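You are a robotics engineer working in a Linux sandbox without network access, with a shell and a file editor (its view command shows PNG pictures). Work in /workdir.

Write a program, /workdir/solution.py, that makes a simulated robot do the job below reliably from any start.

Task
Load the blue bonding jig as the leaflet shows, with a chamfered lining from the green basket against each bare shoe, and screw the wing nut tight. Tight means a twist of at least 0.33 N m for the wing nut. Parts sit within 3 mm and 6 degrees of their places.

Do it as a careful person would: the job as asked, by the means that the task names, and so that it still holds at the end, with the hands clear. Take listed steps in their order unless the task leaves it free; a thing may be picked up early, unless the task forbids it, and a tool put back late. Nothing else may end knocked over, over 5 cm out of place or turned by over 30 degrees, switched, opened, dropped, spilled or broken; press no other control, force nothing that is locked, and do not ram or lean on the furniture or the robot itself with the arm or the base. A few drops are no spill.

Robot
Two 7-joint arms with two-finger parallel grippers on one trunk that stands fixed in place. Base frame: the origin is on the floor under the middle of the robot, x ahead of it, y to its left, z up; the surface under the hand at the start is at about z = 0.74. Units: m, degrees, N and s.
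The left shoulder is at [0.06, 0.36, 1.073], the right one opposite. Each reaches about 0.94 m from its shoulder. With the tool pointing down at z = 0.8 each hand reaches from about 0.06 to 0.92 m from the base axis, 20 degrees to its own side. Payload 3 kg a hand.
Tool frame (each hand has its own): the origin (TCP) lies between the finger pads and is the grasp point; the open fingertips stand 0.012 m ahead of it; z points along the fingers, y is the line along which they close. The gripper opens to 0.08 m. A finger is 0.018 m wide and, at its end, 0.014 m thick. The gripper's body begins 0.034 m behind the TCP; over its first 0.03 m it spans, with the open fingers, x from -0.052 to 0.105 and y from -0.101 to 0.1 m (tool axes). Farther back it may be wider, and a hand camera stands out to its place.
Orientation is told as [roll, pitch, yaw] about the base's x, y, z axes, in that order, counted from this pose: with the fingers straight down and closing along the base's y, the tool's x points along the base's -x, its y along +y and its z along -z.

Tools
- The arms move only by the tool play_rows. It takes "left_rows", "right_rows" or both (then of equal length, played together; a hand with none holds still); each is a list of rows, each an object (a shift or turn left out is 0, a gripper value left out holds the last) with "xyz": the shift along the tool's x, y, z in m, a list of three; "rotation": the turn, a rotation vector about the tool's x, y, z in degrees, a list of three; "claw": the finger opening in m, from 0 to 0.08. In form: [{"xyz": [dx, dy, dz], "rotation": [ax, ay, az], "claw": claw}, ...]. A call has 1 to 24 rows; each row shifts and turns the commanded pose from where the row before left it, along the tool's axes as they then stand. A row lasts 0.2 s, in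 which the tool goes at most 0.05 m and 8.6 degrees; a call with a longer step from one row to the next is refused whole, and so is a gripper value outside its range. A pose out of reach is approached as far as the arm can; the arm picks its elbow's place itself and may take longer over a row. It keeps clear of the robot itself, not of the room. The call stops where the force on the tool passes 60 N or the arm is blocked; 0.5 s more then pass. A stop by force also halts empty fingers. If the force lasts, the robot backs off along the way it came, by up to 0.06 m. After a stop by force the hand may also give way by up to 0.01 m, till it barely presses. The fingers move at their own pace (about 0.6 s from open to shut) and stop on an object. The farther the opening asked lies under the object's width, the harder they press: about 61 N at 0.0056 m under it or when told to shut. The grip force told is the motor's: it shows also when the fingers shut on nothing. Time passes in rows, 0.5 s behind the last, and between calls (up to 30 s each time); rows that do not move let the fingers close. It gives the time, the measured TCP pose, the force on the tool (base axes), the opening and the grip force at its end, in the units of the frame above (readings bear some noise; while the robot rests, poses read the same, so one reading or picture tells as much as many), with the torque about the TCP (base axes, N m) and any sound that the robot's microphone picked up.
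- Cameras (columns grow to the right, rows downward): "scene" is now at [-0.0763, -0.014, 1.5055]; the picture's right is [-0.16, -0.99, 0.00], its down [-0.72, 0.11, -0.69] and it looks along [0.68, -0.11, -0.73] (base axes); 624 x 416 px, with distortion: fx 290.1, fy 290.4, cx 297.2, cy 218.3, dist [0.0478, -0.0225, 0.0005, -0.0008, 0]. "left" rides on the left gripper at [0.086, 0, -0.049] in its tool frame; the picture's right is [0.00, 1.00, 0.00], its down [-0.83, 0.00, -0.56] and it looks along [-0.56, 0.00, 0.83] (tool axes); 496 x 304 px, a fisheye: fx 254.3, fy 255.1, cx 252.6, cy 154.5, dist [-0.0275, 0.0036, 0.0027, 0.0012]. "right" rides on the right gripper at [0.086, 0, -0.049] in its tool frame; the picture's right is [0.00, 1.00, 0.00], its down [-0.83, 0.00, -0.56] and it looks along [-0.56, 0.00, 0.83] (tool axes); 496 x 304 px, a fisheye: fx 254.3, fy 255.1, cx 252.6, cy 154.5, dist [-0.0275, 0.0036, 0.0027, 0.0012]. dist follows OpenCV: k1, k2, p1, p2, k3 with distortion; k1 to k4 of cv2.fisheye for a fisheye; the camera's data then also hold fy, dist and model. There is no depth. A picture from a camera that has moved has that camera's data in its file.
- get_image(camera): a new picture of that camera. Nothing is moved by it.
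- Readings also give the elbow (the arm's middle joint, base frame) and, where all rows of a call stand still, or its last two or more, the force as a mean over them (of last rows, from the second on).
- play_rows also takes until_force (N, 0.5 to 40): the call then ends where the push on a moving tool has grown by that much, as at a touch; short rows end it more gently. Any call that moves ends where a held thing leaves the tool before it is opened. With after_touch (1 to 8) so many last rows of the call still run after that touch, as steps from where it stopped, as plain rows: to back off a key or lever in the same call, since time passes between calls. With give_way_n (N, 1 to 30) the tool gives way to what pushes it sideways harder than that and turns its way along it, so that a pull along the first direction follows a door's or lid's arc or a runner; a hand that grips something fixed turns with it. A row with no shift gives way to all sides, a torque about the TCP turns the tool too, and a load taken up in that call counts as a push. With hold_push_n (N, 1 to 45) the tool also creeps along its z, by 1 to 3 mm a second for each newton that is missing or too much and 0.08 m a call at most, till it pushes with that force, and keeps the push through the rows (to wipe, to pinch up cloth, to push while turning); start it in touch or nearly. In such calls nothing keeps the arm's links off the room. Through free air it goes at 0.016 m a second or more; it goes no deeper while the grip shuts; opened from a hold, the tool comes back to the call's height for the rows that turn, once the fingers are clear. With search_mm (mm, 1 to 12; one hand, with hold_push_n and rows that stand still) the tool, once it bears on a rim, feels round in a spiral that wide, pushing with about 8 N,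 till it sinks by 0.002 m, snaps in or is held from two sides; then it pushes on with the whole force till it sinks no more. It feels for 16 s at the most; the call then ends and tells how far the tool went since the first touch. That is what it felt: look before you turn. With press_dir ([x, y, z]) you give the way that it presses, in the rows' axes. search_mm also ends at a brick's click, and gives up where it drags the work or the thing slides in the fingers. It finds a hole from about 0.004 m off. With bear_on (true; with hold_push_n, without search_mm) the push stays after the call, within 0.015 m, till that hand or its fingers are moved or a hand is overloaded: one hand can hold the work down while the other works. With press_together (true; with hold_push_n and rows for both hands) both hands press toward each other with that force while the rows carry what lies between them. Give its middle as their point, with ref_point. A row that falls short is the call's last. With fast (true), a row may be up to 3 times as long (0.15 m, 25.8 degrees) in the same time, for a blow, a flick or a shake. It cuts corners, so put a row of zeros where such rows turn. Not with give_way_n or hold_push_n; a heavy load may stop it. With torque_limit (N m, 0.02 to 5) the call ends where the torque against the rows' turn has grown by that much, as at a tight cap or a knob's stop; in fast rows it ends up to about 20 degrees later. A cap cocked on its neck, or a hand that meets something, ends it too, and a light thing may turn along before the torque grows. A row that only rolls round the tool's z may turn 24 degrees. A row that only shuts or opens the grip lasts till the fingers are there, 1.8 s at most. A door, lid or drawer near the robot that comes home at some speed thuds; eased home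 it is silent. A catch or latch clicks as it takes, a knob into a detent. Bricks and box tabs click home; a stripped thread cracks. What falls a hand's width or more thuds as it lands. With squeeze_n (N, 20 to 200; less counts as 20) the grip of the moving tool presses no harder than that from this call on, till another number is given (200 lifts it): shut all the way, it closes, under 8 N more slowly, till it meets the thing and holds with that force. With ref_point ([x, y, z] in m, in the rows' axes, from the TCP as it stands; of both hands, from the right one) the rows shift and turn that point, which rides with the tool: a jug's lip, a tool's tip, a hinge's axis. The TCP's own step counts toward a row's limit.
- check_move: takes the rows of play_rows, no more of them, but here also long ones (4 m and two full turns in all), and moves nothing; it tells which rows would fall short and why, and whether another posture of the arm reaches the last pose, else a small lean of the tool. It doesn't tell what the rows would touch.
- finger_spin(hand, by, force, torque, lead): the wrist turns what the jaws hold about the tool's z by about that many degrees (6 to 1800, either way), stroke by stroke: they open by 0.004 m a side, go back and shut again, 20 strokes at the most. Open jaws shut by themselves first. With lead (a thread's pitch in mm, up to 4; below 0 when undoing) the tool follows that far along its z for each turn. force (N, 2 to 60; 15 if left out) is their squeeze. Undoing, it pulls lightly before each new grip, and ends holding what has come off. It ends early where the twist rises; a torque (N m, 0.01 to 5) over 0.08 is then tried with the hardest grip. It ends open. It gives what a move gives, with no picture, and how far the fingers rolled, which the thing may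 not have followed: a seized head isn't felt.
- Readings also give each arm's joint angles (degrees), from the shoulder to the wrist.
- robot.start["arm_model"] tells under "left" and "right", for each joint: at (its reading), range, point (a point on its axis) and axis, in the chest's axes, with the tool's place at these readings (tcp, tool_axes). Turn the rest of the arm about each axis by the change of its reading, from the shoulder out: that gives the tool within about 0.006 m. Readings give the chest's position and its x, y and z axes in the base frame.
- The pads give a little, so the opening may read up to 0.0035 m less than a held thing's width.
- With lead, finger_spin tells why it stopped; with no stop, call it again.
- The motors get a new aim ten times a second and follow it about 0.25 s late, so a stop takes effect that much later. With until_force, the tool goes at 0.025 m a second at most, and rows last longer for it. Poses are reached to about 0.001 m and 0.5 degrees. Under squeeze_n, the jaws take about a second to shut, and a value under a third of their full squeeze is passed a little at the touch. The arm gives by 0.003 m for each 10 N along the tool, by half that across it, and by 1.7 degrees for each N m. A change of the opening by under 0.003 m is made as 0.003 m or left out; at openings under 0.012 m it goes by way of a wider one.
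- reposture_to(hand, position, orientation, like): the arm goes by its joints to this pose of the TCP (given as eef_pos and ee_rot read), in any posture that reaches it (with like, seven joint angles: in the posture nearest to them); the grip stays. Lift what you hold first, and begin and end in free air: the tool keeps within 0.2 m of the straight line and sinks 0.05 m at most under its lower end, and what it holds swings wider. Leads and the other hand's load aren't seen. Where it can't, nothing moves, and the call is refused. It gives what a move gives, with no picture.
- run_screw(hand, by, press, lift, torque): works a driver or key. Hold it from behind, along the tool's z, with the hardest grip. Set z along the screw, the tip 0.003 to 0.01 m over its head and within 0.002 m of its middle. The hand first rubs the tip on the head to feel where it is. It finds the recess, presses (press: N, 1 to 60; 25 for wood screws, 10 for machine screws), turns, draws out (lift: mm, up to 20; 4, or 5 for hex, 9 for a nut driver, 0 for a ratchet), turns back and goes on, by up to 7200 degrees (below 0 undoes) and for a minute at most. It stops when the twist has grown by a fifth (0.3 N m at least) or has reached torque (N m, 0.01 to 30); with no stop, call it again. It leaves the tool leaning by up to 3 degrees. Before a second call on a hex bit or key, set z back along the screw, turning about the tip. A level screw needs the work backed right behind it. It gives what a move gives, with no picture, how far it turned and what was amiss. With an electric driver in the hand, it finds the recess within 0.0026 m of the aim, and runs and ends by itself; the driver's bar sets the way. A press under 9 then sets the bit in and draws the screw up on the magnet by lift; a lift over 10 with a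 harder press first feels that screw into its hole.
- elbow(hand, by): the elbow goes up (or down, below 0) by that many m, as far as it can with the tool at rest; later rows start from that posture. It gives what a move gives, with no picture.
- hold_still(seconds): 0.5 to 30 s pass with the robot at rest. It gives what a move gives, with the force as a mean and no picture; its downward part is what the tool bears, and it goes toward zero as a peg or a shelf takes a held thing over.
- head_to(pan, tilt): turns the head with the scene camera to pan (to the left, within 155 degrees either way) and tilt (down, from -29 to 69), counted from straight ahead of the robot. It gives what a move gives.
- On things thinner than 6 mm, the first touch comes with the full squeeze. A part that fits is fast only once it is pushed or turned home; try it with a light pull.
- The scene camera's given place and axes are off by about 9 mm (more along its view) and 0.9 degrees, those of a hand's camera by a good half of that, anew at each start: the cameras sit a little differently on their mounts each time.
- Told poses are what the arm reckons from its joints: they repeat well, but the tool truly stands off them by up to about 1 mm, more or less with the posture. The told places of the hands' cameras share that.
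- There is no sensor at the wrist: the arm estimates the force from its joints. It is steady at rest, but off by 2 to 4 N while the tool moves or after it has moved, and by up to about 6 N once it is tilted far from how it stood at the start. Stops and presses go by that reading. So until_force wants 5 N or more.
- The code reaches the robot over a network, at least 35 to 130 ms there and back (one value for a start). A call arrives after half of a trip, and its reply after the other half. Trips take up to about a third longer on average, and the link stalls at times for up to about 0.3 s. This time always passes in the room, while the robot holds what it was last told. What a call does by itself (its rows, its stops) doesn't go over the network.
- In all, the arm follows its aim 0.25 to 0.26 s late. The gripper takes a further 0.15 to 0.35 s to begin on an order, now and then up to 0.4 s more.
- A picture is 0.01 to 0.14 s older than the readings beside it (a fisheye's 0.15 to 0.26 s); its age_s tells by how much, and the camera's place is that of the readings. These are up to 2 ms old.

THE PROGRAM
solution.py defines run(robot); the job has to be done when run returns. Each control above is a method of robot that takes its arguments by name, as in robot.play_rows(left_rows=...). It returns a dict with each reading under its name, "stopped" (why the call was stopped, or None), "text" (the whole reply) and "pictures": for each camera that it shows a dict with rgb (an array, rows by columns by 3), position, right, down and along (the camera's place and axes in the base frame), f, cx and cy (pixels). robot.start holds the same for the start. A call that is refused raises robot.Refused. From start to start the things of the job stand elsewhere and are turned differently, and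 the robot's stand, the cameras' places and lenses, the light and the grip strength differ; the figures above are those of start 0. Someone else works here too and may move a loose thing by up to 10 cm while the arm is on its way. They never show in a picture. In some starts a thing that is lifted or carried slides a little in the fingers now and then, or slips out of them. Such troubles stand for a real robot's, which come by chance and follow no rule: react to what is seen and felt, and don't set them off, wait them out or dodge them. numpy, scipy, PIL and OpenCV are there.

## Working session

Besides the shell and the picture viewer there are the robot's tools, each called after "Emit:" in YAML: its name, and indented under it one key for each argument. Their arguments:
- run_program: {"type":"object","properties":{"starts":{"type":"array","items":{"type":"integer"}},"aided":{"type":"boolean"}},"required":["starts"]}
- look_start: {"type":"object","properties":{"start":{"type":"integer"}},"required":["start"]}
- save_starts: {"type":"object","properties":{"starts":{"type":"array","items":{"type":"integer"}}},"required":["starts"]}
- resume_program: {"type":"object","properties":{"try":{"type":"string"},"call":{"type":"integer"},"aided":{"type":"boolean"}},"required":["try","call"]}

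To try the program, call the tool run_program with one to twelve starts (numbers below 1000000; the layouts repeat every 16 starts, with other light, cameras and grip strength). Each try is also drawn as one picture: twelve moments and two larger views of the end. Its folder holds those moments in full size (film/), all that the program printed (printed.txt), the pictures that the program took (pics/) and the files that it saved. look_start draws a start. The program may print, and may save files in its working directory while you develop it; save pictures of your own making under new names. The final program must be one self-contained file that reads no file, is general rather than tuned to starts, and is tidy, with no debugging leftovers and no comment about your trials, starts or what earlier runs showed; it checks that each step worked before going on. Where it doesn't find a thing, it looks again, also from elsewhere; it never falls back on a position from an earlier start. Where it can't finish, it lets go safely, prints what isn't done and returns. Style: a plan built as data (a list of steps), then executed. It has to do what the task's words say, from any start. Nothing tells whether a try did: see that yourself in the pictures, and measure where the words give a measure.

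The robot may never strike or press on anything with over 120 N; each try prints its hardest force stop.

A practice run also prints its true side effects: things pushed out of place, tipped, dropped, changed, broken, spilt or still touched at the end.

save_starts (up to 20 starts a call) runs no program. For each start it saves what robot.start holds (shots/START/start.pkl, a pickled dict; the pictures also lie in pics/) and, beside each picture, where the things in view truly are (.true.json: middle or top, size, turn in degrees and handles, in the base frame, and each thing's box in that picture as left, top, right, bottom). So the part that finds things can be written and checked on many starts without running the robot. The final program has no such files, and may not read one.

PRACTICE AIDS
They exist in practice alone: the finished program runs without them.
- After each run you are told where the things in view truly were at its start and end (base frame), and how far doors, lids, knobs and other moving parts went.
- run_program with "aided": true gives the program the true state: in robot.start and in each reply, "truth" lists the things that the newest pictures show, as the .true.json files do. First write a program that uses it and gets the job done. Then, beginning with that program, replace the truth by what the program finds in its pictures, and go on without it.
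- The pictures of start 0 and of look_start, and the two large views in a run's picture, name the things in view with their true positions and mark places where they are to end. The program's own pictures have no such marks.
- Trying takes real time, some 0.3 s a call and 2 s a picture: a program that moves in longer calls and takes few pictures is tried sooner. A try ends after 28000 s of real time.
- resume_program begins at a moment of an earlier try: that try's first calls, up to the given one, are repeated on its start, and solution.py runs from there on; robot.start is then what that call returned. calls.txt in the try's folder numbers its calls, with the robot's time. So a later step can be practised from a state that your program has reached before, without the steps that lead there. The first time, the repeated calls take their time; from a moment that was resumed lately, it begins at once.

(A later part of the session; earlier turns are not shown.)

Emit:
run_program:
  starts: [92,93,94,95,96,97,98,99,100,101,102,103]

```text
start 92: the program ran to its end; ended at 590 s after 317 calls; force stops 0; side effects: none; picture: runs/054_start92/film.png
truly, at the start (base frame, m): clamp ring middle [0.849, -0.159, 0.747], turned 142.0 degrees; spreader cone middle [0.823, 0.045, 0.753], turned 136.0 degrees; chamfered lining middle [0.486, 0.118, 0.753], turned 23.0 degrees; bare clutch shoe middle [0.679, -0.168, 0.75], turned 91.0 degrees; chamfered lining middle [0.53, 0.153, 0.753], turned 30.0 degrees; bare clutch shoe middle [0.658, -0.273, 0.75], turned 21.0 degrees; chamfered lining middle [0.583, 0.171, 0.753], turned 37.0 degrees; bare clutch shoe middle [0.772, -0.363, 0.75], turned 130.0 degrees; thick washer middle [0.542, -0.077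, 0.754], turned 156.0 degrees; wing nut middle [0.799, -0.052, 0.751], turned -91.0 degrees; washer rest middle [0.542, -0.077, 0.746], turned -24.0 degrees; green basket middle [0.534, 0.15, 0.778], turned 29.0 degrees
truly, at the end (base frame, m): clamp ring middle [0.655, -0.041, 0.761], turned 136.0 degrees; spreader cone middle [0.655, -0.041, 0.774], turned 25.0 degrees; chamfered lining middle [0.698, -0.057, 0.764], turned -20.0 degrees; bare clutch shoe middle [0.65, -0.009, 0.764], turned 100.0 degrees; chamfered lining middle [0.647, 0.005, 0.764], turned 101.0 degrees; bare clutch shoe middle [0.685, -0.052, 0.764], turned -20.0 degrees; chamfered lining middle [0.62, -0.071, 0.764], turned -140.0 degrees; bare clutch shoe middle [0.631, -0.062, 0.764], turned -140.0 degrees; thick washer middle [0.654, -0.041, 0.789], turned -121.0 degrees; wing nut middle [0.655, -0.041, 0.802], turned -25.0 degrees; door middle [0.491, 0.98, 0.999], turned to 0.0 degrees (shut 0.0, open 100.0); door lever middle [0.675, 0.758, 1.021], turned to -0.0 degrees (shut 0.0, open 40.0)
truly, parts that move: door turns from 0 (shut) to 100 (open) degrees: 0 at the start, 0 to 0 on the way, 0 at the end; door lever turns from 0 (shut) to 40 (open) degrees: -0 at the start, -0 to -0 on the way, -0 at the end; brown mailer left inner wall turns from 90 (shut) to 0 (open) degrees: 0 at the start, 0 to 0 on the way, 0 at the end; brown mailer left wall top turns from 90 (shut) to 0 (open) degrees: 0 at the start, 0 to 0 on the way, 0 at the end; brown mailer left back ear turns from 90 (shut) to 0 (open) degrees: 0 at the start, 0 to 0 on the way, 0 at the end; brown mailer left front ear turns from 90 (shut) to 0 (open) degrees: -0 at the start, -0 to -0 on the way, -0 at the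 end; brown mailer left outer wall turns from 90 (shut) to 0 (open) degrees: 0 at the start, 0 to 0 on the way, 0 at the end
Done: find the jig.
Done: find the parts.
Done: put the first shoe on its pins.
Done: put the second shoe on its pins.
Done: put the third shoe on its pins.
Done: lay the clamp ring round the shoes.
Done: stand the first lining between a shoe and the ring.
Done: stand the second lining between a shoe and the ring.
Done: stand the third lining between a shoe and the ring.
Done: put the spreader cone on the stud.
Trouble: the fingers met something at the washer.
Done: put the washer on the cone.
Done: start the wing nut on its thread.
Done: screw the wing nut tight.

start 93: the program ran to its end; ended at 543 s after 289 calls; force stops 0; side effects: none; picture: runs/054_start93/film.png
truly, at the start (base frame, m): clamp ring middle [0.836, -0.003, 0.752], turned -117.0 degrees; spreader cone middle [0.658, 0.193, 0.759], turned 93.0 degrees; chamfered lining middle [0.39, 0.173, 0.758], turned 41.0 degrees; bare clutch shoe middle [0.649, -0.043, 0.755], turned 115.0 degrees; chamfered lining middle [0.42, 0.22, 0.758], turned 48.0 degrees; bare clutch shoe middle [0.698, -0.119, 0.755], turned -42.0 degrees; chamfered lining middle [0.465, 0.254, 0.758], turned 55.0 degrees; bare clutch shoe middle [0.766, -0.158, 0.755], turned -41.0 degrees; thick washer middle [0.496, 0.045, 0.759], turned 129.0 degrees; wing nut middle [0.735, 0.136, 0.757], turned 8.0 degrees; washer rest middle [0.496, 0.045, 0.751], turned -51.0 degrees; green basket middle [0.425, 0.218, 0.783], turned 47.0 degrees
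truly, at the end (base frame, m): clamp ring middle [0.635, 0.078, 0.766], turned -175.0 degrees; spreader cone middle [0.635, 0.077, 0.779], turned 74.0 degrees; chamfered lining middle [0.68, 0.067, 0.769], turned -13.0 degrees; bare clutch shoe middle [0.626, 0.108, 0.769], turned 108.0 degrees; chamfered lining middle [0.62, 0.124, 0.769], turned 109.0 degrees; bare clutch shoe middle [0.666, 0.071, 0.769], turned -12.0 degrees; chamfered lining middle [0.604, 0.042, 0.769], turned -132.0 degrees; bare clutch shoe middle [0.614, 0.054, 0.769], turned -131.0 degrees; thick washer middle [0.635, 0.078, 0.794], turned -109.0 degrees; wing nut middle [0.635, 0.078, 0.808], turned 8.0 degrees; door middle [0.332, 1.067, 1.004], turned to 0.0 degrees (shut 0.0, open 100.0)
truly, parts that move: door turns from 0 (shut) to 100 (open) degrees: 0 at the start, 0 to 0 on the way, 0 at the end; brown mailer left inner wall turns from 90 (shut) to 0 (open) degrees: 0 at the start, 0 to 0 on the way, 0 at the end; brown mailer left wall top turns from 90 (shut) to 0 (open) degrees: 0 at the start, 0 to 0 on the way, 0 at the end; brown mailer left outer wall turns from 90 (shut) to 0 (open) degrees: 0 at the start, 0 to 0 on the way, 0 at the end; brown mailer left front ear turns from 90 (shut) to 0 (open) degrees: -0 at the start, -0 to -0 on the way, -0 at the end; brown mailer left back ear turns from 90 (shut) to 0 (open) degrees: 0 at the start, 0 to 0 on the way, 0 at the end
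Done: find the jig.
Done: find the parts.
Done: put the first shoe on its pins.
Done: put the second shoe on its pins.
Done: put the third shoe on its pins.
Done: lay the clamp ring round the shoes.
Done: stand the first lining between a shoe and the ring.
Done: stand the second lining between a shoe and the ring.
Done: stand the third lining between a shoe and the ring.
Done: put the spreader cone on the stud.
Done: put the washer on the cone.
Done: start the wing nut on its thread.
Done: screw the wing nut tight.

start 94: the program ran to its end; ended at 494 s after 283 calls; force stops 0; side effects: none; picture: runs/054_start94/film.png
truly, at the start (base frame, m): clamp ring middle [0.592, -0.239, 0.749], turned -45.0 degrees; spreader cone middle [0.617, 0.044, 0.755], turned 65.0 degrees; chamfered lining middle [0.444, 0.215, 0.755], turned -5.0 degrees; bare clutch shoe middle [0.424, -0.167, 0.752], turned -89.0 degrees; chamfered lining middle [0.499, 0.226, 0.755], turned 2.0 degrees; bare clutch shoe middle [0.349, -0.213, 0.752], turned -1.0 degrees; chamfered lining middle [0.554, 0.217, 0.755], turned 9.0 degrees; bare clutch shoe middle [0.437, -0.274, 0.752], turned 135.0 degrees; thick washer middle [0.371, -0.075, 0.756], turned 96.0 degrees; wing nut middle [0.64, -0.086, 0.753], turned -50.0 degrees; green basket middle [0.5, 0.221, 0.78], turned 1.0 degrees; washer rest middle [0.371, -0.075, 0.748], turned -84.0 degrees; red-taped bundle middle [0.471, -0.367, 0.752], turned 77.0 degrees; leaflet middle [0.811, 0.084, 0.874], turned -94.0 degrees; blue-taped bundle middle [0.591, -0.421, 0.752], turned -101.0 degrees
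truly, at the end (base frame, m): clamp ring middle [0.489, -0.014, 0.763], turned -17.0 degrees; spreader cone middle [0.489, -0.015, 0.776], turned 64.0 degrees; chamfered lining middle [0.443, -0.014, 0.765], turned 180.0 degrees; bare clutch shoe middle [0.505, -0.043, 0.766], turned -61.0 degrees; chamfered lining middle [0.515, 0.026, 0.765], turned 59.0 degrees; bare clutch shoe middle [0.506, 0.013, 0.766], turned 58.0 degrees; chamfered lining middle [0.512, -0.056, 0.765], turned -63.0 degrees; bare clutch shoe middle [0.457, -0.014, 0.766], turned 178.0 degrees; thick washer middle [0.489, -0.015, 0.791], turned 93.0 degrees; wing nut middle [0.49, -0.015, 0.804], turned 79.0 degrees; brown mailer front wall middle [0.336, -0.651, 0.743], turned to 0.0 degrees (shut 90.0, open 0.0); brown mailer right front ear middle [0.335, -0.77, 0.743], turned to -0.0 degrees (shut 90.0, open 0.0); brown mailer middle [0.424, -0.653, 0.743], turned -91.0 degrees; brown mailer left front ear middle [0.34, -0.532, 0.743], turned to -0.0 degrees (shut 90.0, open 0.0); brown mailer right outer wall middle [0.421, -0.778, 0.743], turned to 0.0 degrees (shut 90.0, open 0.0); brown mailer left outer wall middle [0.426, -0.528, 0.743], turned to 0.0 degrees (shut 90.0, open 0.0)
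truly, parts that move: brown mailer front wall turns from 90 (shut) to 0 (open) degrees: 0 at the start, 0 to 0 on the way, 0 at the end; brown mailer left front ear turns from 90 (shut) to 0 (open) degrees: -0 at the start, -0 to -0 on the way, -0 at the end; brown mailer right outer wall turns from 90 (shut) to 0 (open) degrees: 0 at the start, 0 to 0 on the way, 0 at the end; brown mailer left outer wall turns from 90 (shut) to 0 (open) degrees: 0 at the start, 0 to 0 on the way, 0 at the end; brown mailer right wall top turns from 90 (shut) to 0 (open) degrees: 0 at the start, 0 to 0 on the way, 0 at the end; brown mailer right front ear turns from 90 (shut) to 0 (open) degrees: -0 at the start, -0 to -0 on the way, -0 at the end; brown mailer left inner wall turns from 90 (shut) to 0 (open) degrees: 0 at the start, 0 to 0 on the way, 0 at the end; brown mailer left wall top turns from 90 (shut) to 0 (open) degrees: 0 at the start, 0 to 0 on the way, 0 at the end
Done: find the jig.
Done: find the parts.
Done: put the first shoe on its pins.
Done: put the second shoe on its pins.
Done: put the third shoe on its pins.
Done: lay the clamp ring round the shoes.
Done: stand the first lining between a shoe and the ring.
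Done: stand the second lining between a shoe and the ring.
Done: stand the third lining between a shoe and the ring.
Done: put the spreader cone on the stud.
Done: put the washer on the cone.
Done: start the wing nut on its thread.
Done: screw the wing nut tight.

start 95: the program ran to its end; ended at 618 s after 323 calls; force stops 0; side effects: none; picture: runs/054_start95/film.png
truly, at the start (base frame, m): clamp ring middle [0.882, -0.055, 0.748], turned -66.0 degrees; spreader cone middle [0.727, 0.146, 0.754], turned 80.0 degrees; chamfered lining middle [0.454, 0.135, 0.754], turned 36.0 degrees; bare clutch shoe middle [0.707, -0.081, 0.751], turned -76.0 degrees; chamfered lining middle [0.489, 0.179, 0.754], turned 43.0 degrees; bare clutch shoe middle [0.629, -0.148, 0.751], turned 58.0 degrees; chamfered lining middle [0.537, 0.208, 0.754], turned 50.0 degrees; bare clutch shoe middle [0.776, -0.202, 0.751], turned -154.0 degrees; thick washer middle [0.548, -0.069, 0.755], turned 144.0 degrees; wing nut middle [0.792, 0.054, 0.752], turned -76.0 degrees; washer rest middle [0.548, -0.069, 0.747], turned -36.0 degrees; green basket middle [0.493, 0.176, 0.779], turned 42.0 degrees; leaflet middle [0.822, 0.319, 0.874], turned -41.0 degrees
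truly, at the end (base frame, m): clamp ring middle [0.665, 0.022, 0.762], turned -128.0 degrees; spreader cone middle [0.665, 0.021, 0.775], turned 64.0 degrees; chamfered lining middle [0.632, -0.011, 0.765], turned -135.0 degrees; bare clutch shoe middle [0.696, 0.013, 0.765], turned -16.0 degrees; chamfered lining middle [0.654, 0.068, 0.765], turned 102.0 degrees; bare clutch shoe middle [0.657, 0.054, 0.765], turned 104.0 degrees; chamfered lining middle [0.71, 0.007, 0.765], turned -18.0 degrees; bare clutch shoe middle [0.642, -0.001, 0.765], turned -136.0 degrees; thick washer middle [0.665, 0.023, 0.79], turned 96.0 degrees; wing nut middle [0.665, 0.022, 0.803], turned -11.0 degrees; door lever middle [0.627, 0.821, 1.022], turned to -0.0 degrees (shut 0.0, open 40.0); door middle [0.426, 1.028, 1.0], turned to 0.0 degrees (shut 0.0, open 100.0)
truly, parts that move: door lever turns from 0 (shut) to 40 (open) degrees: -0 at the start, -0 to -0 on the way, -0 at the end; door turns from 0 (shut) to 100 (open) degrees: 0 at the start, 0 to 0 on the way, 0 at the end; brown mailer left inner wall turns from 90 (shut) to 0 (open) degrees: 0 at the start, 0 to 0 on the way, 0 at the end; brown mailer left wall top turns from 90 (shut) to 0 (open) degrees: 0 at the start, 0 to 0 on the way, 0 at the end; brown mailer left outer wall turns from 90 (shut) to 0 (open) degrees: 0 at the start, 0 to 0 on the way, 0 at the end; brown mailer left back ear turns from 90 (shut) to 0 (open) degrees: 0 at the start, 0 to 0 on the way, 0 at the end
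Done: find the jig.
Done: find the parts.
Done: put the first shoe on its pins.
Done: put the second shoe on its pins.
Trouble: the shoe has moved.
Done: put the third shoe on its pins.
Done: lay the clamp ring round the shoes.
Done: stand the first lining between a shoe and the ring.
Done: stand the second lining between a shoe and the ring.
Done: stand the third lining between a shoe and the ring.
Done: put the spreader cone on the stud.
Done: put the washer on the cone.
Done: start the wing nut on its thread.
Done: screw the wing nut tight.

start 96: the program ran to its end; ended at 490 s after 271 calls; force stops 0; side effects: none; picture: runs/054_start96/film.png
truly, at the start (base frame, m): clamp ring middle [0.894, -0.17, 0.747], turned -131.0 degrees; spreader cone middle [0.707, 0.011, 0.754], turned -70.0 degrees; chamfered lining middle [0.475, 0.066, 0.753], turned 30.0 degrees; bare clutch shoe middle [0.585, -0.26, 0.75], turned 168.0 degrees; chamfered lining middle [0.514, 0.107, 0.753], turned 37.0 degrees; bare clutch shoe middle [0.658, -0.307, 0.75], turned -68.0 degrees; chamfered lining middle [0.565, 0.13, 0.753], turned 44.0 degrees; bare clutch shoe middle [0.756, -0.259, 0.75], turned -137.0 degrees; thick washer middle [0.52, -0.146, 0.754], turned 112.0 degrees; wing nut middle [0.769, -0.09, 0.751], turned 95.0 degrees; washer rest middle [0.52, -0.146, 0.746], turned -68.0 degrees; green basket middle [0.518, 0.103, 0.778], turned 36.0 degrees; leaflet middle [0.934, 0.132, 0.873], turned -46.0 degrees
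truly, at the end (base frame, m): clamp ring middle [0.652, -0.083, 0.761], turned -164.0 degrees; spreader cone middle [0.653, -0.083, 0.774], turned -88.0 degrees; chamfered lining middle [0.697, -0.098, 0.764], turned -19.0 degrees; bare clutch shoe middle [0.646, -0.051, 0.764], turned 103.0 degrees; chamfered lining middle [0.642, -0.037, 0.764], turned 102.0 degrees; bare clutch shoe middle [0.684, -0.093, 0.764], turned -17.0 degrees; chamfered lining middle [0.618, -0.114, 0.764], turned -138.0 degrees; bare clutch shoe middle [0.629, -0.104, 0.764], turned -138.0 degrees; thick washer middle [0.652, -0.084, 0.789], turned 108.0 degrees; wing nut middle [0.652, -0.083, 0.802], turned -109.0 degrees; door middle [0.443, 0.93, 0.999], turned to 0.0 degrees (shut 0.0, open 100.0); door lever middle [0.637, 0.717, 1.021], turned to -0.0 degrees (shut 0.0, open 40.0)
truly, parts that move: door turns from 0 (shut) to 100 (open) degrees: 0 at the start, 0 to 0 on the way, 0 at the end; door lever turns from 0 (shut) to 40 (open) degrees: -0 at the start, -0 to -0 on the way, -0 at the end; brown mailer left inner wall turns from 90 (shut) to 0 (open) degrees: 0 at the start, 0 to 0 on the way, 0 at the end; brown mailer left wall top turns from 90 (shut) to 0 (open) degrees: 0 at the start, 0 to 0 on the way, 0 at the end; brown mailer left back ear turns from 90 (shut) to 0 (open) degrees: 0 at the start, 0 to 0 on the way, 0 at the end; brown mailer left outer wall turns from 90 (shut) to 0 (open) degrees: 0 at the start, 0 to 0 on the way, 0 at the end
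Done: find the jig.
Done: find the parts.
Done: put the first shoe on its pins.
Done: put the second shoe on its pins.
Done: put the third shoe on its pins.
Done: lay the clamp ring round the shoes.
Done: stand the first lining between a shoe and the ring.
Done: stand the second lining between a shoe and the ring.
Done: stand the third lining between a shoe and the ring.
Done: put the spreader cone on the stud.
Done: put the washer on the cone.
Done: start the wing nut on its thread.
Done: screw the wing nut tight.

start 97: the program ran to its end; ended at 547 s after 294 calls; force stops 0; side effects: none; picture: runs/054_start97/film.png
truly, at the start (base frame, m): clamp ring middle [0.876, -0.027, 0.75], turned 146.0 degrees; spreader cone middle [0.736, 0.161, 0.756], turned 49.0 degrees; chamfered lining middle [0.49, 0.114, 0.756], turned 47.0 degrees; bare clutch shoe middle [0.7, -0.133, 0.753], turned -176.0 degrees; chamfered lining middle [0.515, 0.164, 0.756], turned 54.0 degrees; bare clutch shoe middle [0.832, -0.17, 0.753], turned -55.0 degrees; chamfered lining middle [0.556, 0.202, 0.756], turned 61.0 degrees; bare clutch shoe middle [0.746, -0.231, 0.753], turned -103.0 degrees; thick washer middle [0.6, -0.028, 0.757], turned 144.0 degrees; wing nut middle [0.797, 0.123, 0.755], turned -39.0 degrees; green basket middle [0.52, 0.163, 0.781], turned 53.0 degrees; leaflet middle [0.862, 0.307, 0.876], turned -27.0 degrees; washer rest middle [0.6, -0.028, 0.749], turned -36.0 degrees
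truly, at the end (base frame, m): clamp ring middle [0.706, 0.048, 0.764], turned 108.0 degrees; spreader cone middle [0.706, 0.049, 0.777], turned 131.0 degrees; chamfered lining middle [0.677, 0.012, 0.767], turned -130.0 degrees; bare clutch shoe middle [0.694, 0.079, 0.767], turned 111.0 degrees; chamfered lining middle [0.688, 0.092, 0.767], turned 114.0 degrees; bare clutch shoe middle [0.738, 0.044, 0.767], turned -9.0 degrees; chamfered lining middle [0.752, 0.042, 0.767], turned -9.0 degrees; bare clutch shoe middle [0.686, 0.024, 0.767], turned -129.0 degrees; thick washer middle [0.706, 0.049, 0.792], turned -106.0 degrees; wing nut middle [0.707, 0.049, 0.805], turned -120.0 degrees; door lever middle [0.563, 0.835, 1.024], turned to -0.0 degrees (shut 0.0, open 40.0); door middle [0.337, 1.015, 1.002], turned to 0.0 degrees (shut 0.0, open 100.0)
truly, parts that move: door turns from 0 (shut) to 100 (open) degrees: 0 at the start, 0 to 0 on the way, 0 at the end; door lever turns from 0 (shut) to 40 (open) degrees: -0 at the start, -0 to -0 on the way, -0 at the end; brown mailer left inner wall turns from 90 (shut) to 0 (open) degrees: 0 at the start, 0 to 0 on the way, 0 at the end; brown mailer left wall top turns from 90 (shut) to 0 (open) degrees: 0 at the start, 0 to 0 on the way, 0 at the end; brown mailer left front ear turns from 90 (shut) to 0 (open) degrees: -0 at the start, -0 to -0 on the way, -0 at the end; brown mailer left outer wall turns from 90 (shut) to 0 (open) degrees: 0 at the start, 0 to 0 on the way, 0 at the end
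Done: find the jig.
Done: find the parts.
Done: put the first shoe on its pins.
Done: put the second shoe on its pins.
Done: put the third shoe on its pins.
Done: lay the clamp ring round the shoes.
Done: stand the first lining between a shoe and the ring.
Done: stand the second lining between a shoe and the ring.
Done: stand the third lining between a shoe and the ring.
Done: put the spreader cone on the stud.
Done: put the washer on the cone.
Done: start the wing nut on its thread.
Done: screw the wing nut tight.

start 98: the program ran to its end; ended at 539 s after 299 calls; force stops 0; side effects: none; picture: runs/054_start98/film.png
truly, at the start (base frame, m): clamp ring middle [0.646, -0.174, 0.745], turned 104.0 degrees; spreader cone middle [0.644, 0.066, 0.751], turned -162.0 degrees; chamfered lining middle [0.406, 0.206, 0.751], turned 2.0 degrees; bare clutch shoe middle [0.527, -0.061, 0.748], turned 97.0 degrees; chamfered lining middle [0.46, 0.223, 0.751], turned 9.0 degrees; bare clutch shoe middle [0.393, -0.075, 0.748], turned -7.0 degrees; chamfered lining middle [0.515, 0.221, 0.751], turned 16.0 degrees; bare clutch shoe middle [0.524, -0.235, 0.748], turned -74.0 degrees; thick washer middle [0.363, 0.049, 0.752], turned 83.0 degrees; wing nut middle [0.697, -0.052, 0.749], turned -56.0 degrees; green basket middle [0.462, 0.219, 0.776], turned 8.0 degrees; red-taped bundle middle [0.545, -0.305, 0.748], turned -96.0 degrees; blue-taped bundle middle [0.67, -0.348, 0.748], turned -94.0 degrees; washer rest middle [0.363, 0.049, 0.744], turned -97.0 degrees; brown mailer left inner wall middle [0.514, -0.412, 0.739], turned to 0.0 degrees (shut 90.0, open 0.0); brown mailer left wall top middle [0.517, -0.443, 0.739], turned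 to 0.0 degrees (shut 90.0, open 0.0)
truly, at the end (base frame, m): clamp ring middle [0.522, 0.043, 0.759], turned 125.0 degrees; spreader cone middle [0.522, 0.043, 0.772], turned 158.0 degrees; chamfered lining middle [0.475, 0.038, 0.762], turned -173.0 degrees; bare clutch shoe middle [0.535, 0.073, 0.762], turned 65.0 degrees; chamfered lining middle [0.54, 0.086, 0.762], turned 67.0 degrees; bare clutch shoe middle [0.489, 0.04, 0.762], turned -175.0 degrees; chamfered lining middle [0.55, 0.005, 0.762], turned -54.0 degrees; bare clutch shoe middle [0.541, 0.017, 0.762], turned -54.0 degrees; thick washer middle [0.521, 0.043, 0.787], turned 72.0 degrees; wing nut middle [0.521, 0.043, 0.8], turned 179.0 degrees; brown mailer front wall middle [0.445, -0.607, 0.739], turned to 0.0 degrees (shut 90.0, open 0.0); brown mailer right front ear middle [0.458, -0.726, 0.739], turned to -0.0 degrees (shut 90.0, open 0.0); brown mailer left front ear middle [0.435, -0.488, 0.739], turned to -0.0 degrees (shut 90.0, open 0.0); brown mailer middle [0.532, -0.599, 0.739], turned -84.0 degrees; brown mailer right outer wall middle [0.544, -0.723, 0.739], turned to 0.0 degrees (shut 90.0, open 0.0); brown mailer right wall top middle [0.547, -0.754, 0.739], turned to 0.0 degrees (shut 90.0, open 0.0)
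truly, parts that move: brown mailer left inner wall turns from 90 (shut) to 0 (open) degrees: 0 at the start, 0 to 0 on the way, 0 at the end; brown mailer left wall top turns from 90 (shut) to 0 (open) degrees: 0 at the start, 0 to 0 on the way, 0 at the end; brown mailer front wall turns from 90 (shut) to 0 (open) degrees: 0 at the start, 0 to 0 on the way, 0 at the end; brown mailer right front ear turns from 90 (shut) to 0 (open) degrees: -0 at the start, -0 to -0 on the way, -0 at the end; brown mailer left front ear turns from 90 (shut) to 0 (open) degrees: -0 at the start, -0 to -0 on the way, -0 at the end; brown mailer right outer wall turns from 90 (shut) to 0 (open) degrees: 0 at the start, 0 to 0 on the way, 0 at the end; brown mailer right wall top turns from 90 (shut) to 0 (open) degrees: 0 at the start, 0 to 0 on the way, 0 at the end; brown mailer left outer wall turns from 90 (shut) to 0 (open) degrees: 0 at the start, 0 to 0 on the way, 0 at the end
Done: find the jig.
Done: find the parts.
Done: put the first shoe on its pins.
Done: put the second shoe on its pins.
Done: put the third shoe on its pins.
Done: lay the clamp ring round the shoes.
Done: stand the first lining between a shoe and the ring.
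Done: stand the second lining between a shoe and the ring.
Done: stand the third lining between a shoe and the ring.
Done: put the spreader cone on the stud.
Done: put the washer on the cone.
Done: start the wing nut on its thread.
Done: screw the wing nut tight.

start 99: the program ran to its end; ended at 551 s after 313 calls; force stops 0; side effects: none; picture: runs/054_start99/film.png
truly, at the start (base frame, m): clamp ring middle [0.567, -0.208, 0.748], turned 20.0 degrees; spreader cone middle [0.651, 0.012, 0.754], turned 90.0 degrees; chamfered lining middle [0.494, 0.207, 0.754], turned -22.0 degrees; bare clutch shoe middle [0.37, -0.127, 0.751], turned -116.0 degrees; chamfered lining middle [0.549, 0.201, 0.754], turned -15.0 degrees; bare clutch shoe middle [0.424, -0.226, 0.751], turned -96.0 degrees; chamfered lining middle [0.599, 0.176, 0.754], turned -8.0 degrees; bare clutch shoe middle [0.33, -0.221, 0.751], turned -162.0 degrees; thick washer middle [0.341, 0.021, 0.755], turned 89.0 degrees; wing nut middle [0.695, -0.064, 0.752], turned 39.0 degrees; green basket middle [0.549, 0.196, 0.779], turned -16.0 degrees; blue-taped bundle middle [0.618, -0.41, 0.751], turned -99.0 degrees; red-taped bundle middle [0.496, -0.36, 0.751], turned 79.0 degrees; leaflet middle [0.851, 0.004, 0.873], turned -87.0 degrees; brown mailer left inner wall middle [0.457, -0.461, 0.742], turned to 0.0 degrees (shut 90.0, open 0.0); washer rest middle [0.341, 0.021, 0.747], turned -91.0 degrees
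truly, at the end (base frame, m): clamp ring middle [0.503, -0.007, 0.762], turned 36.0 degrees; spreader cone middle [0.502, -0.008, 0.775], turned 53.0 degrees; chamfered lining middle [0.455, -0.007, 0.765], turned -180.0 degrees; bare clutch shoe middle [0.47, -0.008, 0.765], turned -179.0 degrees; chamfered lining middle [0.525, 0.034, 0.765], turned 63.0 degrees; bare clutch shoe middle [0.519, -0.035, 0.765], turned -59.0 degrees; chamfered lining middle [0.527, -0.048, 0.765], turned -59.0 degrees; bare clutch shoe middle [0.519, 0.021, 0.765], turned 61.0 degrees; thick washer middle [0.503, -0.007, 0.79], turned 75.0 degrees; wing nut middle [0.502, -0.007, 0.803], turned 175.0 degrees; brown mailer front wall middle [0.372, -0.649, 0.742], turned to 0.0 degrees (shut 90.0, open 0.0); brown mailer right front ear middle [0.374, -0.768, 0.742], turned to -0.0 degrees (shut 90.0, open 0.0); brown mailer left front ear middle [0.371, -0.53, 0.742], turned to -0.0 degrees (shut 90.0, open 0.0); brown mailer middle [0.459, -0.648, 0.742], turned -89.0 degrees; brown mailer right outer wall middle [0.46, -0.773, 0.742], turned to 0.0 degrees (shut 90.0, open 0.0); brown mailer left outer wall middle [0.457, -0.523, 0.742], turned to 0.0 degrees (shut 90.0, open 0.0)
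truly, parts that move: brown mailer left inner wall turns from 90 (shut) to 0 (open) degrees: 0 at the start, 0 to 0 on the way, 0 at the end; brown mailer front wall turns from 90 (shut) to 0 (open) degrees: 0 at the start, 0 to 0 on the way, 0 at the end; brown mailer left front ear turns from 90 (shut) to 0 (open) degrees: -0 at the start, -0 to -0 on the way, -0 at the end; brown mailer right outer wall turns from 90 (shut) to 0 (open) degrees: 0 at the start, 0 to 0 on the way, 0 at the end; brown mailer left outer wall turns from 90 (shut) to 0 (open) degrees: 0 at the start, 0 to 0 on the way, 0 at the end; brown mailer right wall top turns from 90 (shut) to 0 (open) degrees: 0 at the start, 0 to 0 on the way, 0 at the end; brown mailer right front ear turns from 90 (shut) to 0 (open) degrees: -0 at the start, -0 to -0 on the way, -0 at the end; brown mailer left wall top turns from 90 (shut) to 0 (open) degrees: 0 at the start, 0 to 0 on the way, 0 at the end
Done: find the jig.
Done: find the parts.
Done: put the first shoe on its pins.
Done: put the second shoe on its pins.
Done: put the third shoe on its pins.
Done: lay the clamp ring round the shoes.
Done: stand the first lining between a shoe and the ring.
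Done: stand the second lining between a shoe and the ring.
Done: stand the third lining between a shoe and the ring.
Trouble: the right arm was held up: stopped in row 4 (right hand): the held thing left the tool; the commanded pose is now the measured one.
Done: put the spreader cone on the stud.
Done: put the washer on the cone.
Done: start the wing nut on its thread.
Done: screw the wing nut tight.

start 100: the program ran to its end; ended at 525 s after 286 calls; force stops 0; side effects: none; picture: runs/054_start100/film.png
truly, at the start (base frame, m): clamp ring middle [0.589, -0.168, 0.754], turned 118.0 degrees; spreader cone middle [0.65, 0.078, 0.76], turned -5.0 degrees; chamfered lining middle [0.376, 0.181, 0.76], turned 2.0 degrees; bare clutch shoe middle [0.355, -0.101, 0.757], turned 179.0 degrees; chamfered lining middle [0.429, 0.199, 0.76], turned 9.0 degrees; bare clutch shoe middle [0.459, -0.229, 0.757], turned -89.0 degrees; chamfered lining middle [0.485, 0.196, 0.76], turned 16.0 degrees; bare clutch shoe middle [0.36, -0.214, 0.757], turned 109.0 degrees; thick washer middle [0.436, -0.111, 0.761], turned 94.0 degrees; wing nut middle [0.667, -0.038, 0.759], turned -4.0 degrees; green basket middle [0.431, 0.194, 0.785], turned 8.0 degrees; washer rest middle [0.436, -0.111, 0.753], turned -86.0 degrees; red-taped bundle middle [0.505, -0.328, 0.757], turned -96.0 degrees; leaflet middle [0.828, 0.109, 0.88], turned -79.0 degrees; blue-taped bundle middle [0.63, -0.372, 0.757], turned -94.0 degrees
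truly, at the end (base frame, m): clamp ring middle [0.483, 0.019, 0.768], turned 130.0 degrees; spreader cone middle [0.482, 0.02, 0.781], turned 77.0 degrees; chamfered lining middle [0.435, 0.014, 0.771], turned -173.0 degrees; bare clutch shoe middle [0.496, 0.05, 0.771], turned 65.0 degrees; chamfered lining middle [0.503, 0.062, 0.771], turned 64.0 degrees; bare clutch shoe middle [0.502, -0.006, 0.771], turned -55.0 degrees; chamfered lining middle [0.51, -0.018, 0.771], turned -56.0 degrees; bare clutch shoe middle [0.45, 0.017, 0.771], turned -175.0 degrees; thick washer middle [0.483, 0.019, 0.796], turned 101.0 degrees; wing nut middle [0.483, 0.02, 0.809], turned 171.0 degrees; brown mailer front wall middle [0.404, -0.63, 0.748], turned to 0.0 degrees (shut 90.0, open 0.0); brown mailer right front ear middle [0.416, -0.749, 0.748], turned to -0.0 degrees (shut 90.0, open 0.0); brown mailer left front ear middle [0.394, -0.511, 0.748], turned to -0.0 degrees (shut 90.0, open 0.0); brown mailer middle [0.49, -0.622, 0.748], turned -85.0 degrees; brown mailer right outer wall middle [0.502, -0.746, 0.748], turned to 0.0 degrees (shut 90.0, open 0.0); brown mailer right wall top middle [0.505, -0.778, 0.748], turned to 0.0 degrees (shut 90.0, open 0.0)
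truly, parts that move: brown mailer front wall turns from 90 (shut) to 0 (open) degrees: 0 at the start, 0 to 0 on the way, 0 at the end; brown mailer right front ear turns from 90 (shut) to 0 (open) degrees: -0 at the start, -0 to -0 on the way, -0 at the end; brown mailer left front ear turns from 90 (shut) to 0 (open) degrees: -0 at the start, -0 to -0 on the way, -0 at the end; brown mailer right outer wall turns from 90 (shut) to 0 (open) degrees: 0 at the start, 0 to 0 on the way, 0 at the end; brown mailer right wall top turns from 90 (shut) to 0 (open) degrees: 0 at the start, 0 to 0 on the way, 0 at the end; brown mailer left inner wall turns from 90 (shut) to 0 (open) degrees: 0 at the start, 0 to 0 on the way, 0 at the end; brown mailer left wall top turns from 90 (shut) to 0 (open) degrees: 0 at the start, 0 to 0 on the way, 0 at the end; brown mailer left outer wall turns from 90 (shut) to 0 (open) degrees: 0 at the start, 0 to 0 on the way, 0 at the end
Done: find the jig.
Done: find the parts.
Done: put the first shoe on its pins.
Done: put the second shoe on its pins.
Done: put the third shoe on its pins.
Done: lay the clamp ring round the shoes.
Done: stand the first lining between a shoe and the ring.
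Done: stand the second lining between a shoe and the ring.
Done: stand the third lining between a shoe and the ring.
Done: put the spreader cone on the stud.
Done: put the washer on the cone.
Done: start the wing nut on its thread.
Done: screw the wing nut tight.

start 101: the program ran to its end; ended at 2010 s after 567 calls; force stops 0; side effects: none; picture: runs/054_start101/film.png
truly, at the start (base frame, m): clamp ring middle [0.711, -0.201, 0.752], turned 86.0 degrees; spreader cone middle [0.575, -0.163, 0.758], turned -96.0 degrees; chamfered lining middle [0.506, 0.184, 0.758], turned -4.0 degrees; bare clutch shoe middle [0.45, -0.087, 0.755], turned 121.0 degrees; chamfered lining middle [0.561, 0.196, 0.758], turned 3.0 degrees; bare clutch shoe middle [0.45, -0.169, 0.755], turned -60.0 degrees; chamfered lining middle [0.616, 0.188, 0.758], turned 10.0 degrees; bare clutch shoe middle [0.476, -0.27, 0.755], turned 147.0 degrees; thick washer middle [0.422, -0.005, 0.759], turned 111.0 degrees; wing nut middle [0.667, 0.021, 0.756], turned -47.0 degrees; red-taped bundle middle [0.601, -0.333, 0.755], turned 85.0 degrees; washer rest middle [0.422, -0.005, 0.751], turned -69.0 degrees; green basket middle [0.563, 0.191, 0.783], turned 2.0 degrees; blue-taped bundle middle [0.727, -0.371, 0.755], turned -93.0 degrees; brown mailer left inner wall middle [0.571, -0.437, 0.746], turned to 0.0 degrees (shut 90.0, open 0.0); brown mailer left wall top middle [0.574, -0.468, 0.746], turned to 0.0 degrees (shut 90.0, open 0.0)
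truly, at the end (base frame, m): clamp ring middle [0.574, 0.019, 0.766], turned 103.0 degrees; spreader cone middle [0.575, -0.163, 0.758], turned -96.0 degrees; chamfered lining middle [0.602, -0.019, 0.769], turned -53.0 degrees; bare clutch shoe middle [0.587, 0.049, 0.769], turned 66.0 degrees; chamfered lining middle [0.588, 0.194, 0.755], turned -152.0 degrees; bare clutch shoe middle [0.592, -0.008, 0.769], turned -54.0 degrees; chamfered lining middle [0.612, 0.218, 0.755], turned -152.0 degrees; bare clutch shoe middle [0.541, 0.015, 0.769], turned -173.0 degrees; thick washer middle [0.422, -0.005, 0.759], turned 111.0 degrees; wing nut middle [0.667, 0.021, 0.756], turned -47.0 degrees; brown mailer front wall middle [0.505, -0.632, 0.746], turned to 0.0 degrees (shut 90.0, open 0.0); brown mailer right front ear middle [0.519, -0.751, 0.746], turned to -0.0 degrees (shut 90.0, open 0.0); brown mailer left front ear middle [0.493, -0.514, 0.746], turned to -0.0 degrees (shut 90.0, open 0.0); brown mailer middle [0.591, -0.623, 0.746], turned -84.0 degrees
truly, parts that move: brown mailer left inner wall turns from 90 (shut) to 0 (open) degrees: 0 at the start, 0 to 0 on the way, 0 at the end; brown mailer left wall top turns from 90 (shut) to 0 (open) degrees: 0 at the start, 0 to 0 on the way, 0 at the end; brown mailer front wall turns from 90 (shut) to 0 (open) degrees: 0 at the start, 0 to 0 on the way, 0 at the end; brown mailer right front ear turns from 90 (shut) to 0 (open) degrees: -0 at the start, -0 to -0 on the way, -0 at the end; brown mailer left front ear turns from 90 (shut) to 0 (open) degrees: -0 at the start, -0 to -0 on the way, -0 at the end; brown mailer left outer wall turns from 90 (shut) to 0 (open) degrees: 0 at the start, 0 to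 0 on the way, 0 at the end; brown mailer left back ear turns from 90 (shut) to 0 (open) degrees: 0 at the start, 0 to 0 on the way, 0 at the end
Done: find the jig.
Done: find the parts.
Done: put the first shoe on its pins.
Done: put the second shoe on its pins.
Done: put the third shoe on its pins.
Done: lay the clamp ring round the shoes.
Trouble: the right arm was held up: stopped in row 8 (right hand): the held thing left the tool; the commanded pose is now the measured one.
Done: stand the first lining between a shoe and the ring.
Trouble: no hand can bring the lining to its seat.
Trouble: no hand can bring the lining to its seat.
Trouble: no hand can bring the lining to its seat.
Trouble: no hand can bring the lining to its seat.
Trouble: the lining is not where it was seen.
Trouble: the lining is not where it was seen.
Trouble: the grip missed the lining.
Trouble: the grip missed the lining.
Trouble: the grip missed the lining.
Trouble: the grip missed the lining.
Trouble: the left arm was held up: the arm fell short.
Trouble: the grip missed the lining.
Trouble: the lining is not where it was seen.
Trouble: the grip missed the lining.
Not done: stand the second lining between a shoe and the ring.
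Not done: stand the third lining between a shoe and the ring.
Not done: put the spreader cone on the stud.
Not done: put the washer on the cone.
Not done: start the wing nut on its thread.
Not done: screw the wing nut tight.

start 102: the program ran to its end; ended at 606 s after 319 calls; force stops 0; side effects: none; picture: runs/054_start102/film.png
truly, at the start (base frame, m): clamp ring middle [0.879, -0.067, 0.741], turned 138.0 degrees; spreader cone middle [0.696, 0.143, 0.747], turned 25.0 degrees; chamfered lining middle [0.478, 0.173, 0.747], turned 42.0 degrees; bare clutch shoe middle [0.672, -0.178, 0.744], turned -41.0 degrees; chamfered lining middle [0.508, 0.221, 0.747], turned 49.0 degrees; bare clutch shoe middle [0.768, -0.123, 0.744], turned 40.0 degrees; chamfered lining middle [0.552, 0.255, 0.747], turned 56.0 degrees; bare clutch shoe middle [0.805, -0.298, 0.744], turned 115.0 degrees; thick washer middle [0.516, -0.043, 0.748], turned 161.0 degrees; wing nut middle [0.854, 0.048, 0.745], turned -112.0 degrees; green basket middle [0.512, 0.219, 0.772], turned 48.0 degrees; washer rest middle [0.516, -0.043, 0.74], turned -19.0 degrees; red-taped bundle middle [0.906, -0.229, 0.744], turned -55.0 degrees
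truly, at the end (base frame, m): clamp ring middle [0.658, 0.016, 0.755], turned 95.0 degrees; spreader cone middle [0.659, 0.016, 0.768], turned 12.0 degrees; chamfered lining middle [0.625, -0.018, 0.757], turned -134.0 degrees; bare clutch shoe middle [0.689, 0.009, 0.758], turned -13.0 degrees; chamfered lining middle [0.646, 0.061, 0.757], turned 106.0 degrees; bare clutch shoe middle [0.649, 0.048, 0.758], turned 107.0 degrees; chamfered lining middle [0.704, 0.005, 0.757], turned -12.0 degrees; bare clutch shoe middle [0.637, -0.007, 0.758], turned -133.0 degrees; thick washer middle [0.658, 0.015, 0.782], turned 102.0 degrees; wing nut middle [0.658, 0.016, 0.796], turned -22.0 degrees; door lever middle [0.579, 0.812, 1.014], turned to -0.0 degrees (shut 0.0, open 40.0); door middle [0.368, 1.009, 0.993], turned to 0.0 degrees (shut 0.0, open 100.0)
truly, parts that move: door lever turns from 0 (shut) to 40 (open) degrees: -0 at the start, -0 to -0 on the way, -0 at the end; door turns from 0 (shut) to 100 (open) degrees: 0 at the start, 0 to 0 on the way, 0 at the end; brown mailer left inner wall turns from 90 (shut) to 0 (open) degrees: 0 at the start, 0 to 0 on the way, 0 at the end; brown mailer left wall top turns from 90 (shut) to 0 (open) degrees: 0 at the start, 0 to 0 on the way, 0 at the end; brown mailer left outer wall turns from 90 (shut) to 0 (open) degrees: 0 at the start, 0 to 0 on the way, 0 at the end; brown mailer left front ear turns from 90 (shut) to 0 (open) degrees: -0 at the start, -0 to -0 on the way, -0 at the end; brown mailer left back ear turns from 90 (shut) to 0 (open) degrees: 0 at the start, 0 to 0 on the way, 0 at the end; brown mailer left lid wing turns from 90 (shut) to 0 (open) degrees: 0 at the start, 0 to 0 on the way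, 0 at the end
Done: find the jig.
Done: find the parts.
Done: put the first shoe on its pins.
Done: put the second shoe on its pins.
Done: put the third shoe on its pins.
Done: lay the clamp ring round the shoes.
Done: stand the first lining between a shoe and the ring.
Done: stand the second lining between a shoe and the ring.
Done: stand the third lining between a shoe and the ring.
Done: put the spreader cone on the stud.
Done: put the washer on the cone.
Done: start the wing nut on its thread.
Done: screw the wing nut tight.

start 103: the program ran to its end; ended at 600 s after 307 calls; force stops 0; side effects: none; picture: runs/054_start103/film.png
truly, at the start (base frame, m): clamp ring middle [0.817, -0.136, 0.739], turned 133.0 degrees; spreader cone middle [0.751, 0.139, 0.745], turned -49.0 degrees; chamfered lining middle [0.457, 0.086, 0.745], turned 48.0 degrees; bare clutch shoe middle [0.62, -0.201, 0.742], turned 69.0 degrees; chamfered lining middle [0.482, 0.137, 0.745], turned 55.0 degrees; bare clutch shoe middle [0.683, -0.173, 0.742], turned 49.0 degrees; chamfered lining middle [0.522, 0.175, 0.745], turned 62.0 degrees; bare clutch shoe middle [0.69, -0.278, 0.742], turned -175.0 degrees; thick washer middle [0.524, -0.101, 0.746], turned 155.0 degrees; wing nut middle [0.752, 0.002, 0.743], turned 146.0 degrees; washer rest middle [0.524, -0.101, 0.738], turned -25.0 degrees; green basket middle [0.487, 0.135, 0.77], turned 54.0 degrees; leaflet middle [0.918, 0.208, 0.865], turned -40.0 degrees; red-taped bundle middle [0.893, -0.268, 0.742], turned 125.0 degrees
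truly, at the end (base frame, m): clamp ring middle [0.646, -0.017, 0.753], turned 151.0 degrees; spreader cone middle [0.646, -0.017, 0.766], turned -168.0 degrees; chamfered lining middle [0.614, -0.052, 0.756], turned -133.0 degrees; bare clutch shoe middle [0.637, 0.014, 0.756], turned 106.0 degrees; chamfered lining middle [0.632, 0.028, 0.756], turned 108.0 degrees; bare clutch shoe middle [0.677, -0.024, 0.756], turned -13.0 degrees; chamfered lining middle [0.691, -0.029, 0.756], turned -14.0 degrees; bare clutch shoe middle [0.623, -0.04, 0.756], turned -134.0 degrees; thick washer middle [0.646, -0.016, 0.781], turned 96.0 degrees; wing nut middle [0.646, -0.017, 0.794], turned -9.0 degrees; door lever middle [0.576, 0.78, 1.013], turned to -0.0 degrees (shut 0.0, open 40.0); door middle [0.367, 0.979, 0.991], turned to 0.0 degrees (shut 0.0, open 100.0)
truly, parts that move: door lever turns from 0 (shut) to 40 (open) degrees: -0 at the start, -0 to -0 on the way, -0 at the end; door turns from 0 (shut) to 100 (open) degrees: 0 at the start, 0 to 0 on the way, 0 at the end; brown mailer left inner wall turns from 90 (shut) to 0 (open) degrees: 0 at the start, 0 to 0 on the way, 0 at the end; brown mailer left wall top turns from 90 (shut) to 0 (open) degrees: 0 at the start, 0 to 0 on the way, 0 at the end; brown mailer left front ear turns from 90 (shut) to 0 (open) degrees: -0 at the start, -0 to -0 on the way, -0 at the end
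Done: find the jig.
Done: find the parts.
Done: put the first shoe on its pins.
Done: put the second shoe on its pins.
Done: put the third shoe on its pins.
Done: lay the clamp ring round the shoes.
Done: stand the first lining between a shoe and the ring.
Done: stand the second lining between a shoe and the ring.
Done: stand the third lining between a shoe and the ring.
Done: put the spreader cone on the stud.
Done: put the washer on the cone.
Done: start the wing nut on its thread.
Done: screw the wing nut tight.
```

```bash
cd /workdir; cp solution.py bak/final1.py; ls runs/054_start101 runs/054_start101/pics | head -20; ls runs/054_start101/pics | wc -l; sed -n 120,175p runs/054_start101/calls.txt | cut -c1-110
```

```text
runs/054_start101:
calls.txt
film
film.png
pics
printed.txt
solution.py

runs/054_start101/pics:
000_left.json
000_left.png
000_right.json
000_right.png
000_scene.json
000_scene.png
004_scene.json
004_scene.png
007_right.json
007_right.png
010_right.json
404
120 231.8 s play_rows
121 232.0 s get_image
122 235.0 s play_rows
123 235.1 s get_image
124 238.2 s play_rows
125 238.4 s get_image
126 240.8 s play_rows
127 241.0 s get_image
128 243.4 s play_rows
129 243.6 s get_image
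130 258.5 s play_rows
131 258.7 s get_image
132 260.4 s play_rows
133 260.5 s get_image
134 261.6 s play_rows
135 262.6 s play_rows
136 263.7 s play_rows
137 266.3 s play_rows
138 267.6 s play_rows
139 269.4 s play_rows
140 273.9 s play_rows
141 274.1 s get_image
142 276.4 s play_rows
143 278.9 s play_rows
144 280.5 s play_rows
145 282.2 s play_rows
146 283.4 s play_rows
147 283.5 s get_image
148 287.7 s play_rows
149 287.9 s get_image
150 318.6 s play_rows
151 322.3 s play_rows
152 327.7 s play_rows
153 329.5 s play_rows
154 331.5 s play_rows
155 333.6 s play_rows
156 334.4 s play_rows
157 335.2 s play_rows
158 336.9 s play_rows
159 342.4 s play_rows
160 343.4 s play_rows
161 343.6 s get_image
162 346.5 s play_rows
163 346.6 s get_image
164 348.9 s play_rows
165 349.0 s get_image
166 351.3 s play_rows
167 351.4 s get_image
168 367.5 s play_rows
169 368.3 s play_rows
170 369.4 s play_rows
171 371.6 s play_rows
172 371.8 s get_image
173 374.7 s play_rows
174 374.8 s get_image
175 377.3 s play_rows
```

```bash
cd /workdir; ls runs/054_start101/pics | grep png | tr '\n' ' ' | sed 's/.png//g; s/_right/r/g; s/_left/l/g'; cat > dev/pp.py <<'E'
import sys,glob,cv2,numpy as np
ims=[]
for i in sys.argv[2:]:
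    f=glob.glob(f'/workdir/runs/{sys.argv[1]}/pics/{int(i):03d}_*.png')[0]; p=cv2.imread(f)[::-1,::-1].copy()
    p=cv2.resize(p,(546,334) if len(sys.argv)>6 else (794,486),interpolation=cv2.INTER_CUBIC); cv2.putText(p,i,(4,18),0,0.6,(0,255,255),2); ims.append(p)
c=3 if len(sys.argv)>6 else 2
while len(ims)%c: ims.append(ims[0]*0)
cv2.imwrite('/workdir/v/a.png',np.vstack([np.hstack(ims[i:i+c]) for i in range(0,len(ims),c)]))
E
```

```text
000l 000r 000_scene 004_scene 007r 010r 013r 016r 018r 021r 023r 026r 028r 037r 046r 049r 051r 061r 070r 073r 075r 077r 087r 089r 098r 101r 103r 111r 118r 121r 125r 127r 139r 141r 143r 145r 148r 150r 152r 154r 156r 159r 161r 170r 176r 178r 192r 194r 196r 198r 204r 206r 208r 210r 224r 226r 228r 230r 234l 236l 238l 240l 242l 245l 247l 258l 260l 262l 264l 267l 269l 271l 274l 276l 278l 280l 282l 284l 287l 289l 291l 293l 295l 298l 300l 302l 304l 306l 310r 315r 317r 319r 321r 324r 329l 332l 334l 336l 338l 341l 343l 345l 347l 349l 352l 354l 356l 358l 360l 362l 368l 370l 372l 374l 376l 378l 381l 383l 385l 389r 392r 395r 397r 399r 401r 403r 406r 408r 417r 419r 421r 423r 425r 427r 438r 440r 442r 444r 446r 448r 450r 453r 455r 457r 459r 461r 463r 466r 468r 478r 480r 482r 484r 486r 488r 499r 501r 503r 505r 516l 518l 520l 522l 524l 526l 528l 538l 540l 542l 544l 547l 549l 551l 553l 555l 557l 559l 561l 563l 565l 568l 570l 572l 574l 576l 578l 580l 582l 584l 586l 588l 594l 596l 598l 600l 602l 604l 606l 608l 610l 613l 616l 
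```

```bash
cd /workdir; python dev/pp.py 054_start101 125 141 194 206 226 260 274 310 406
```

```text
(no output)
```

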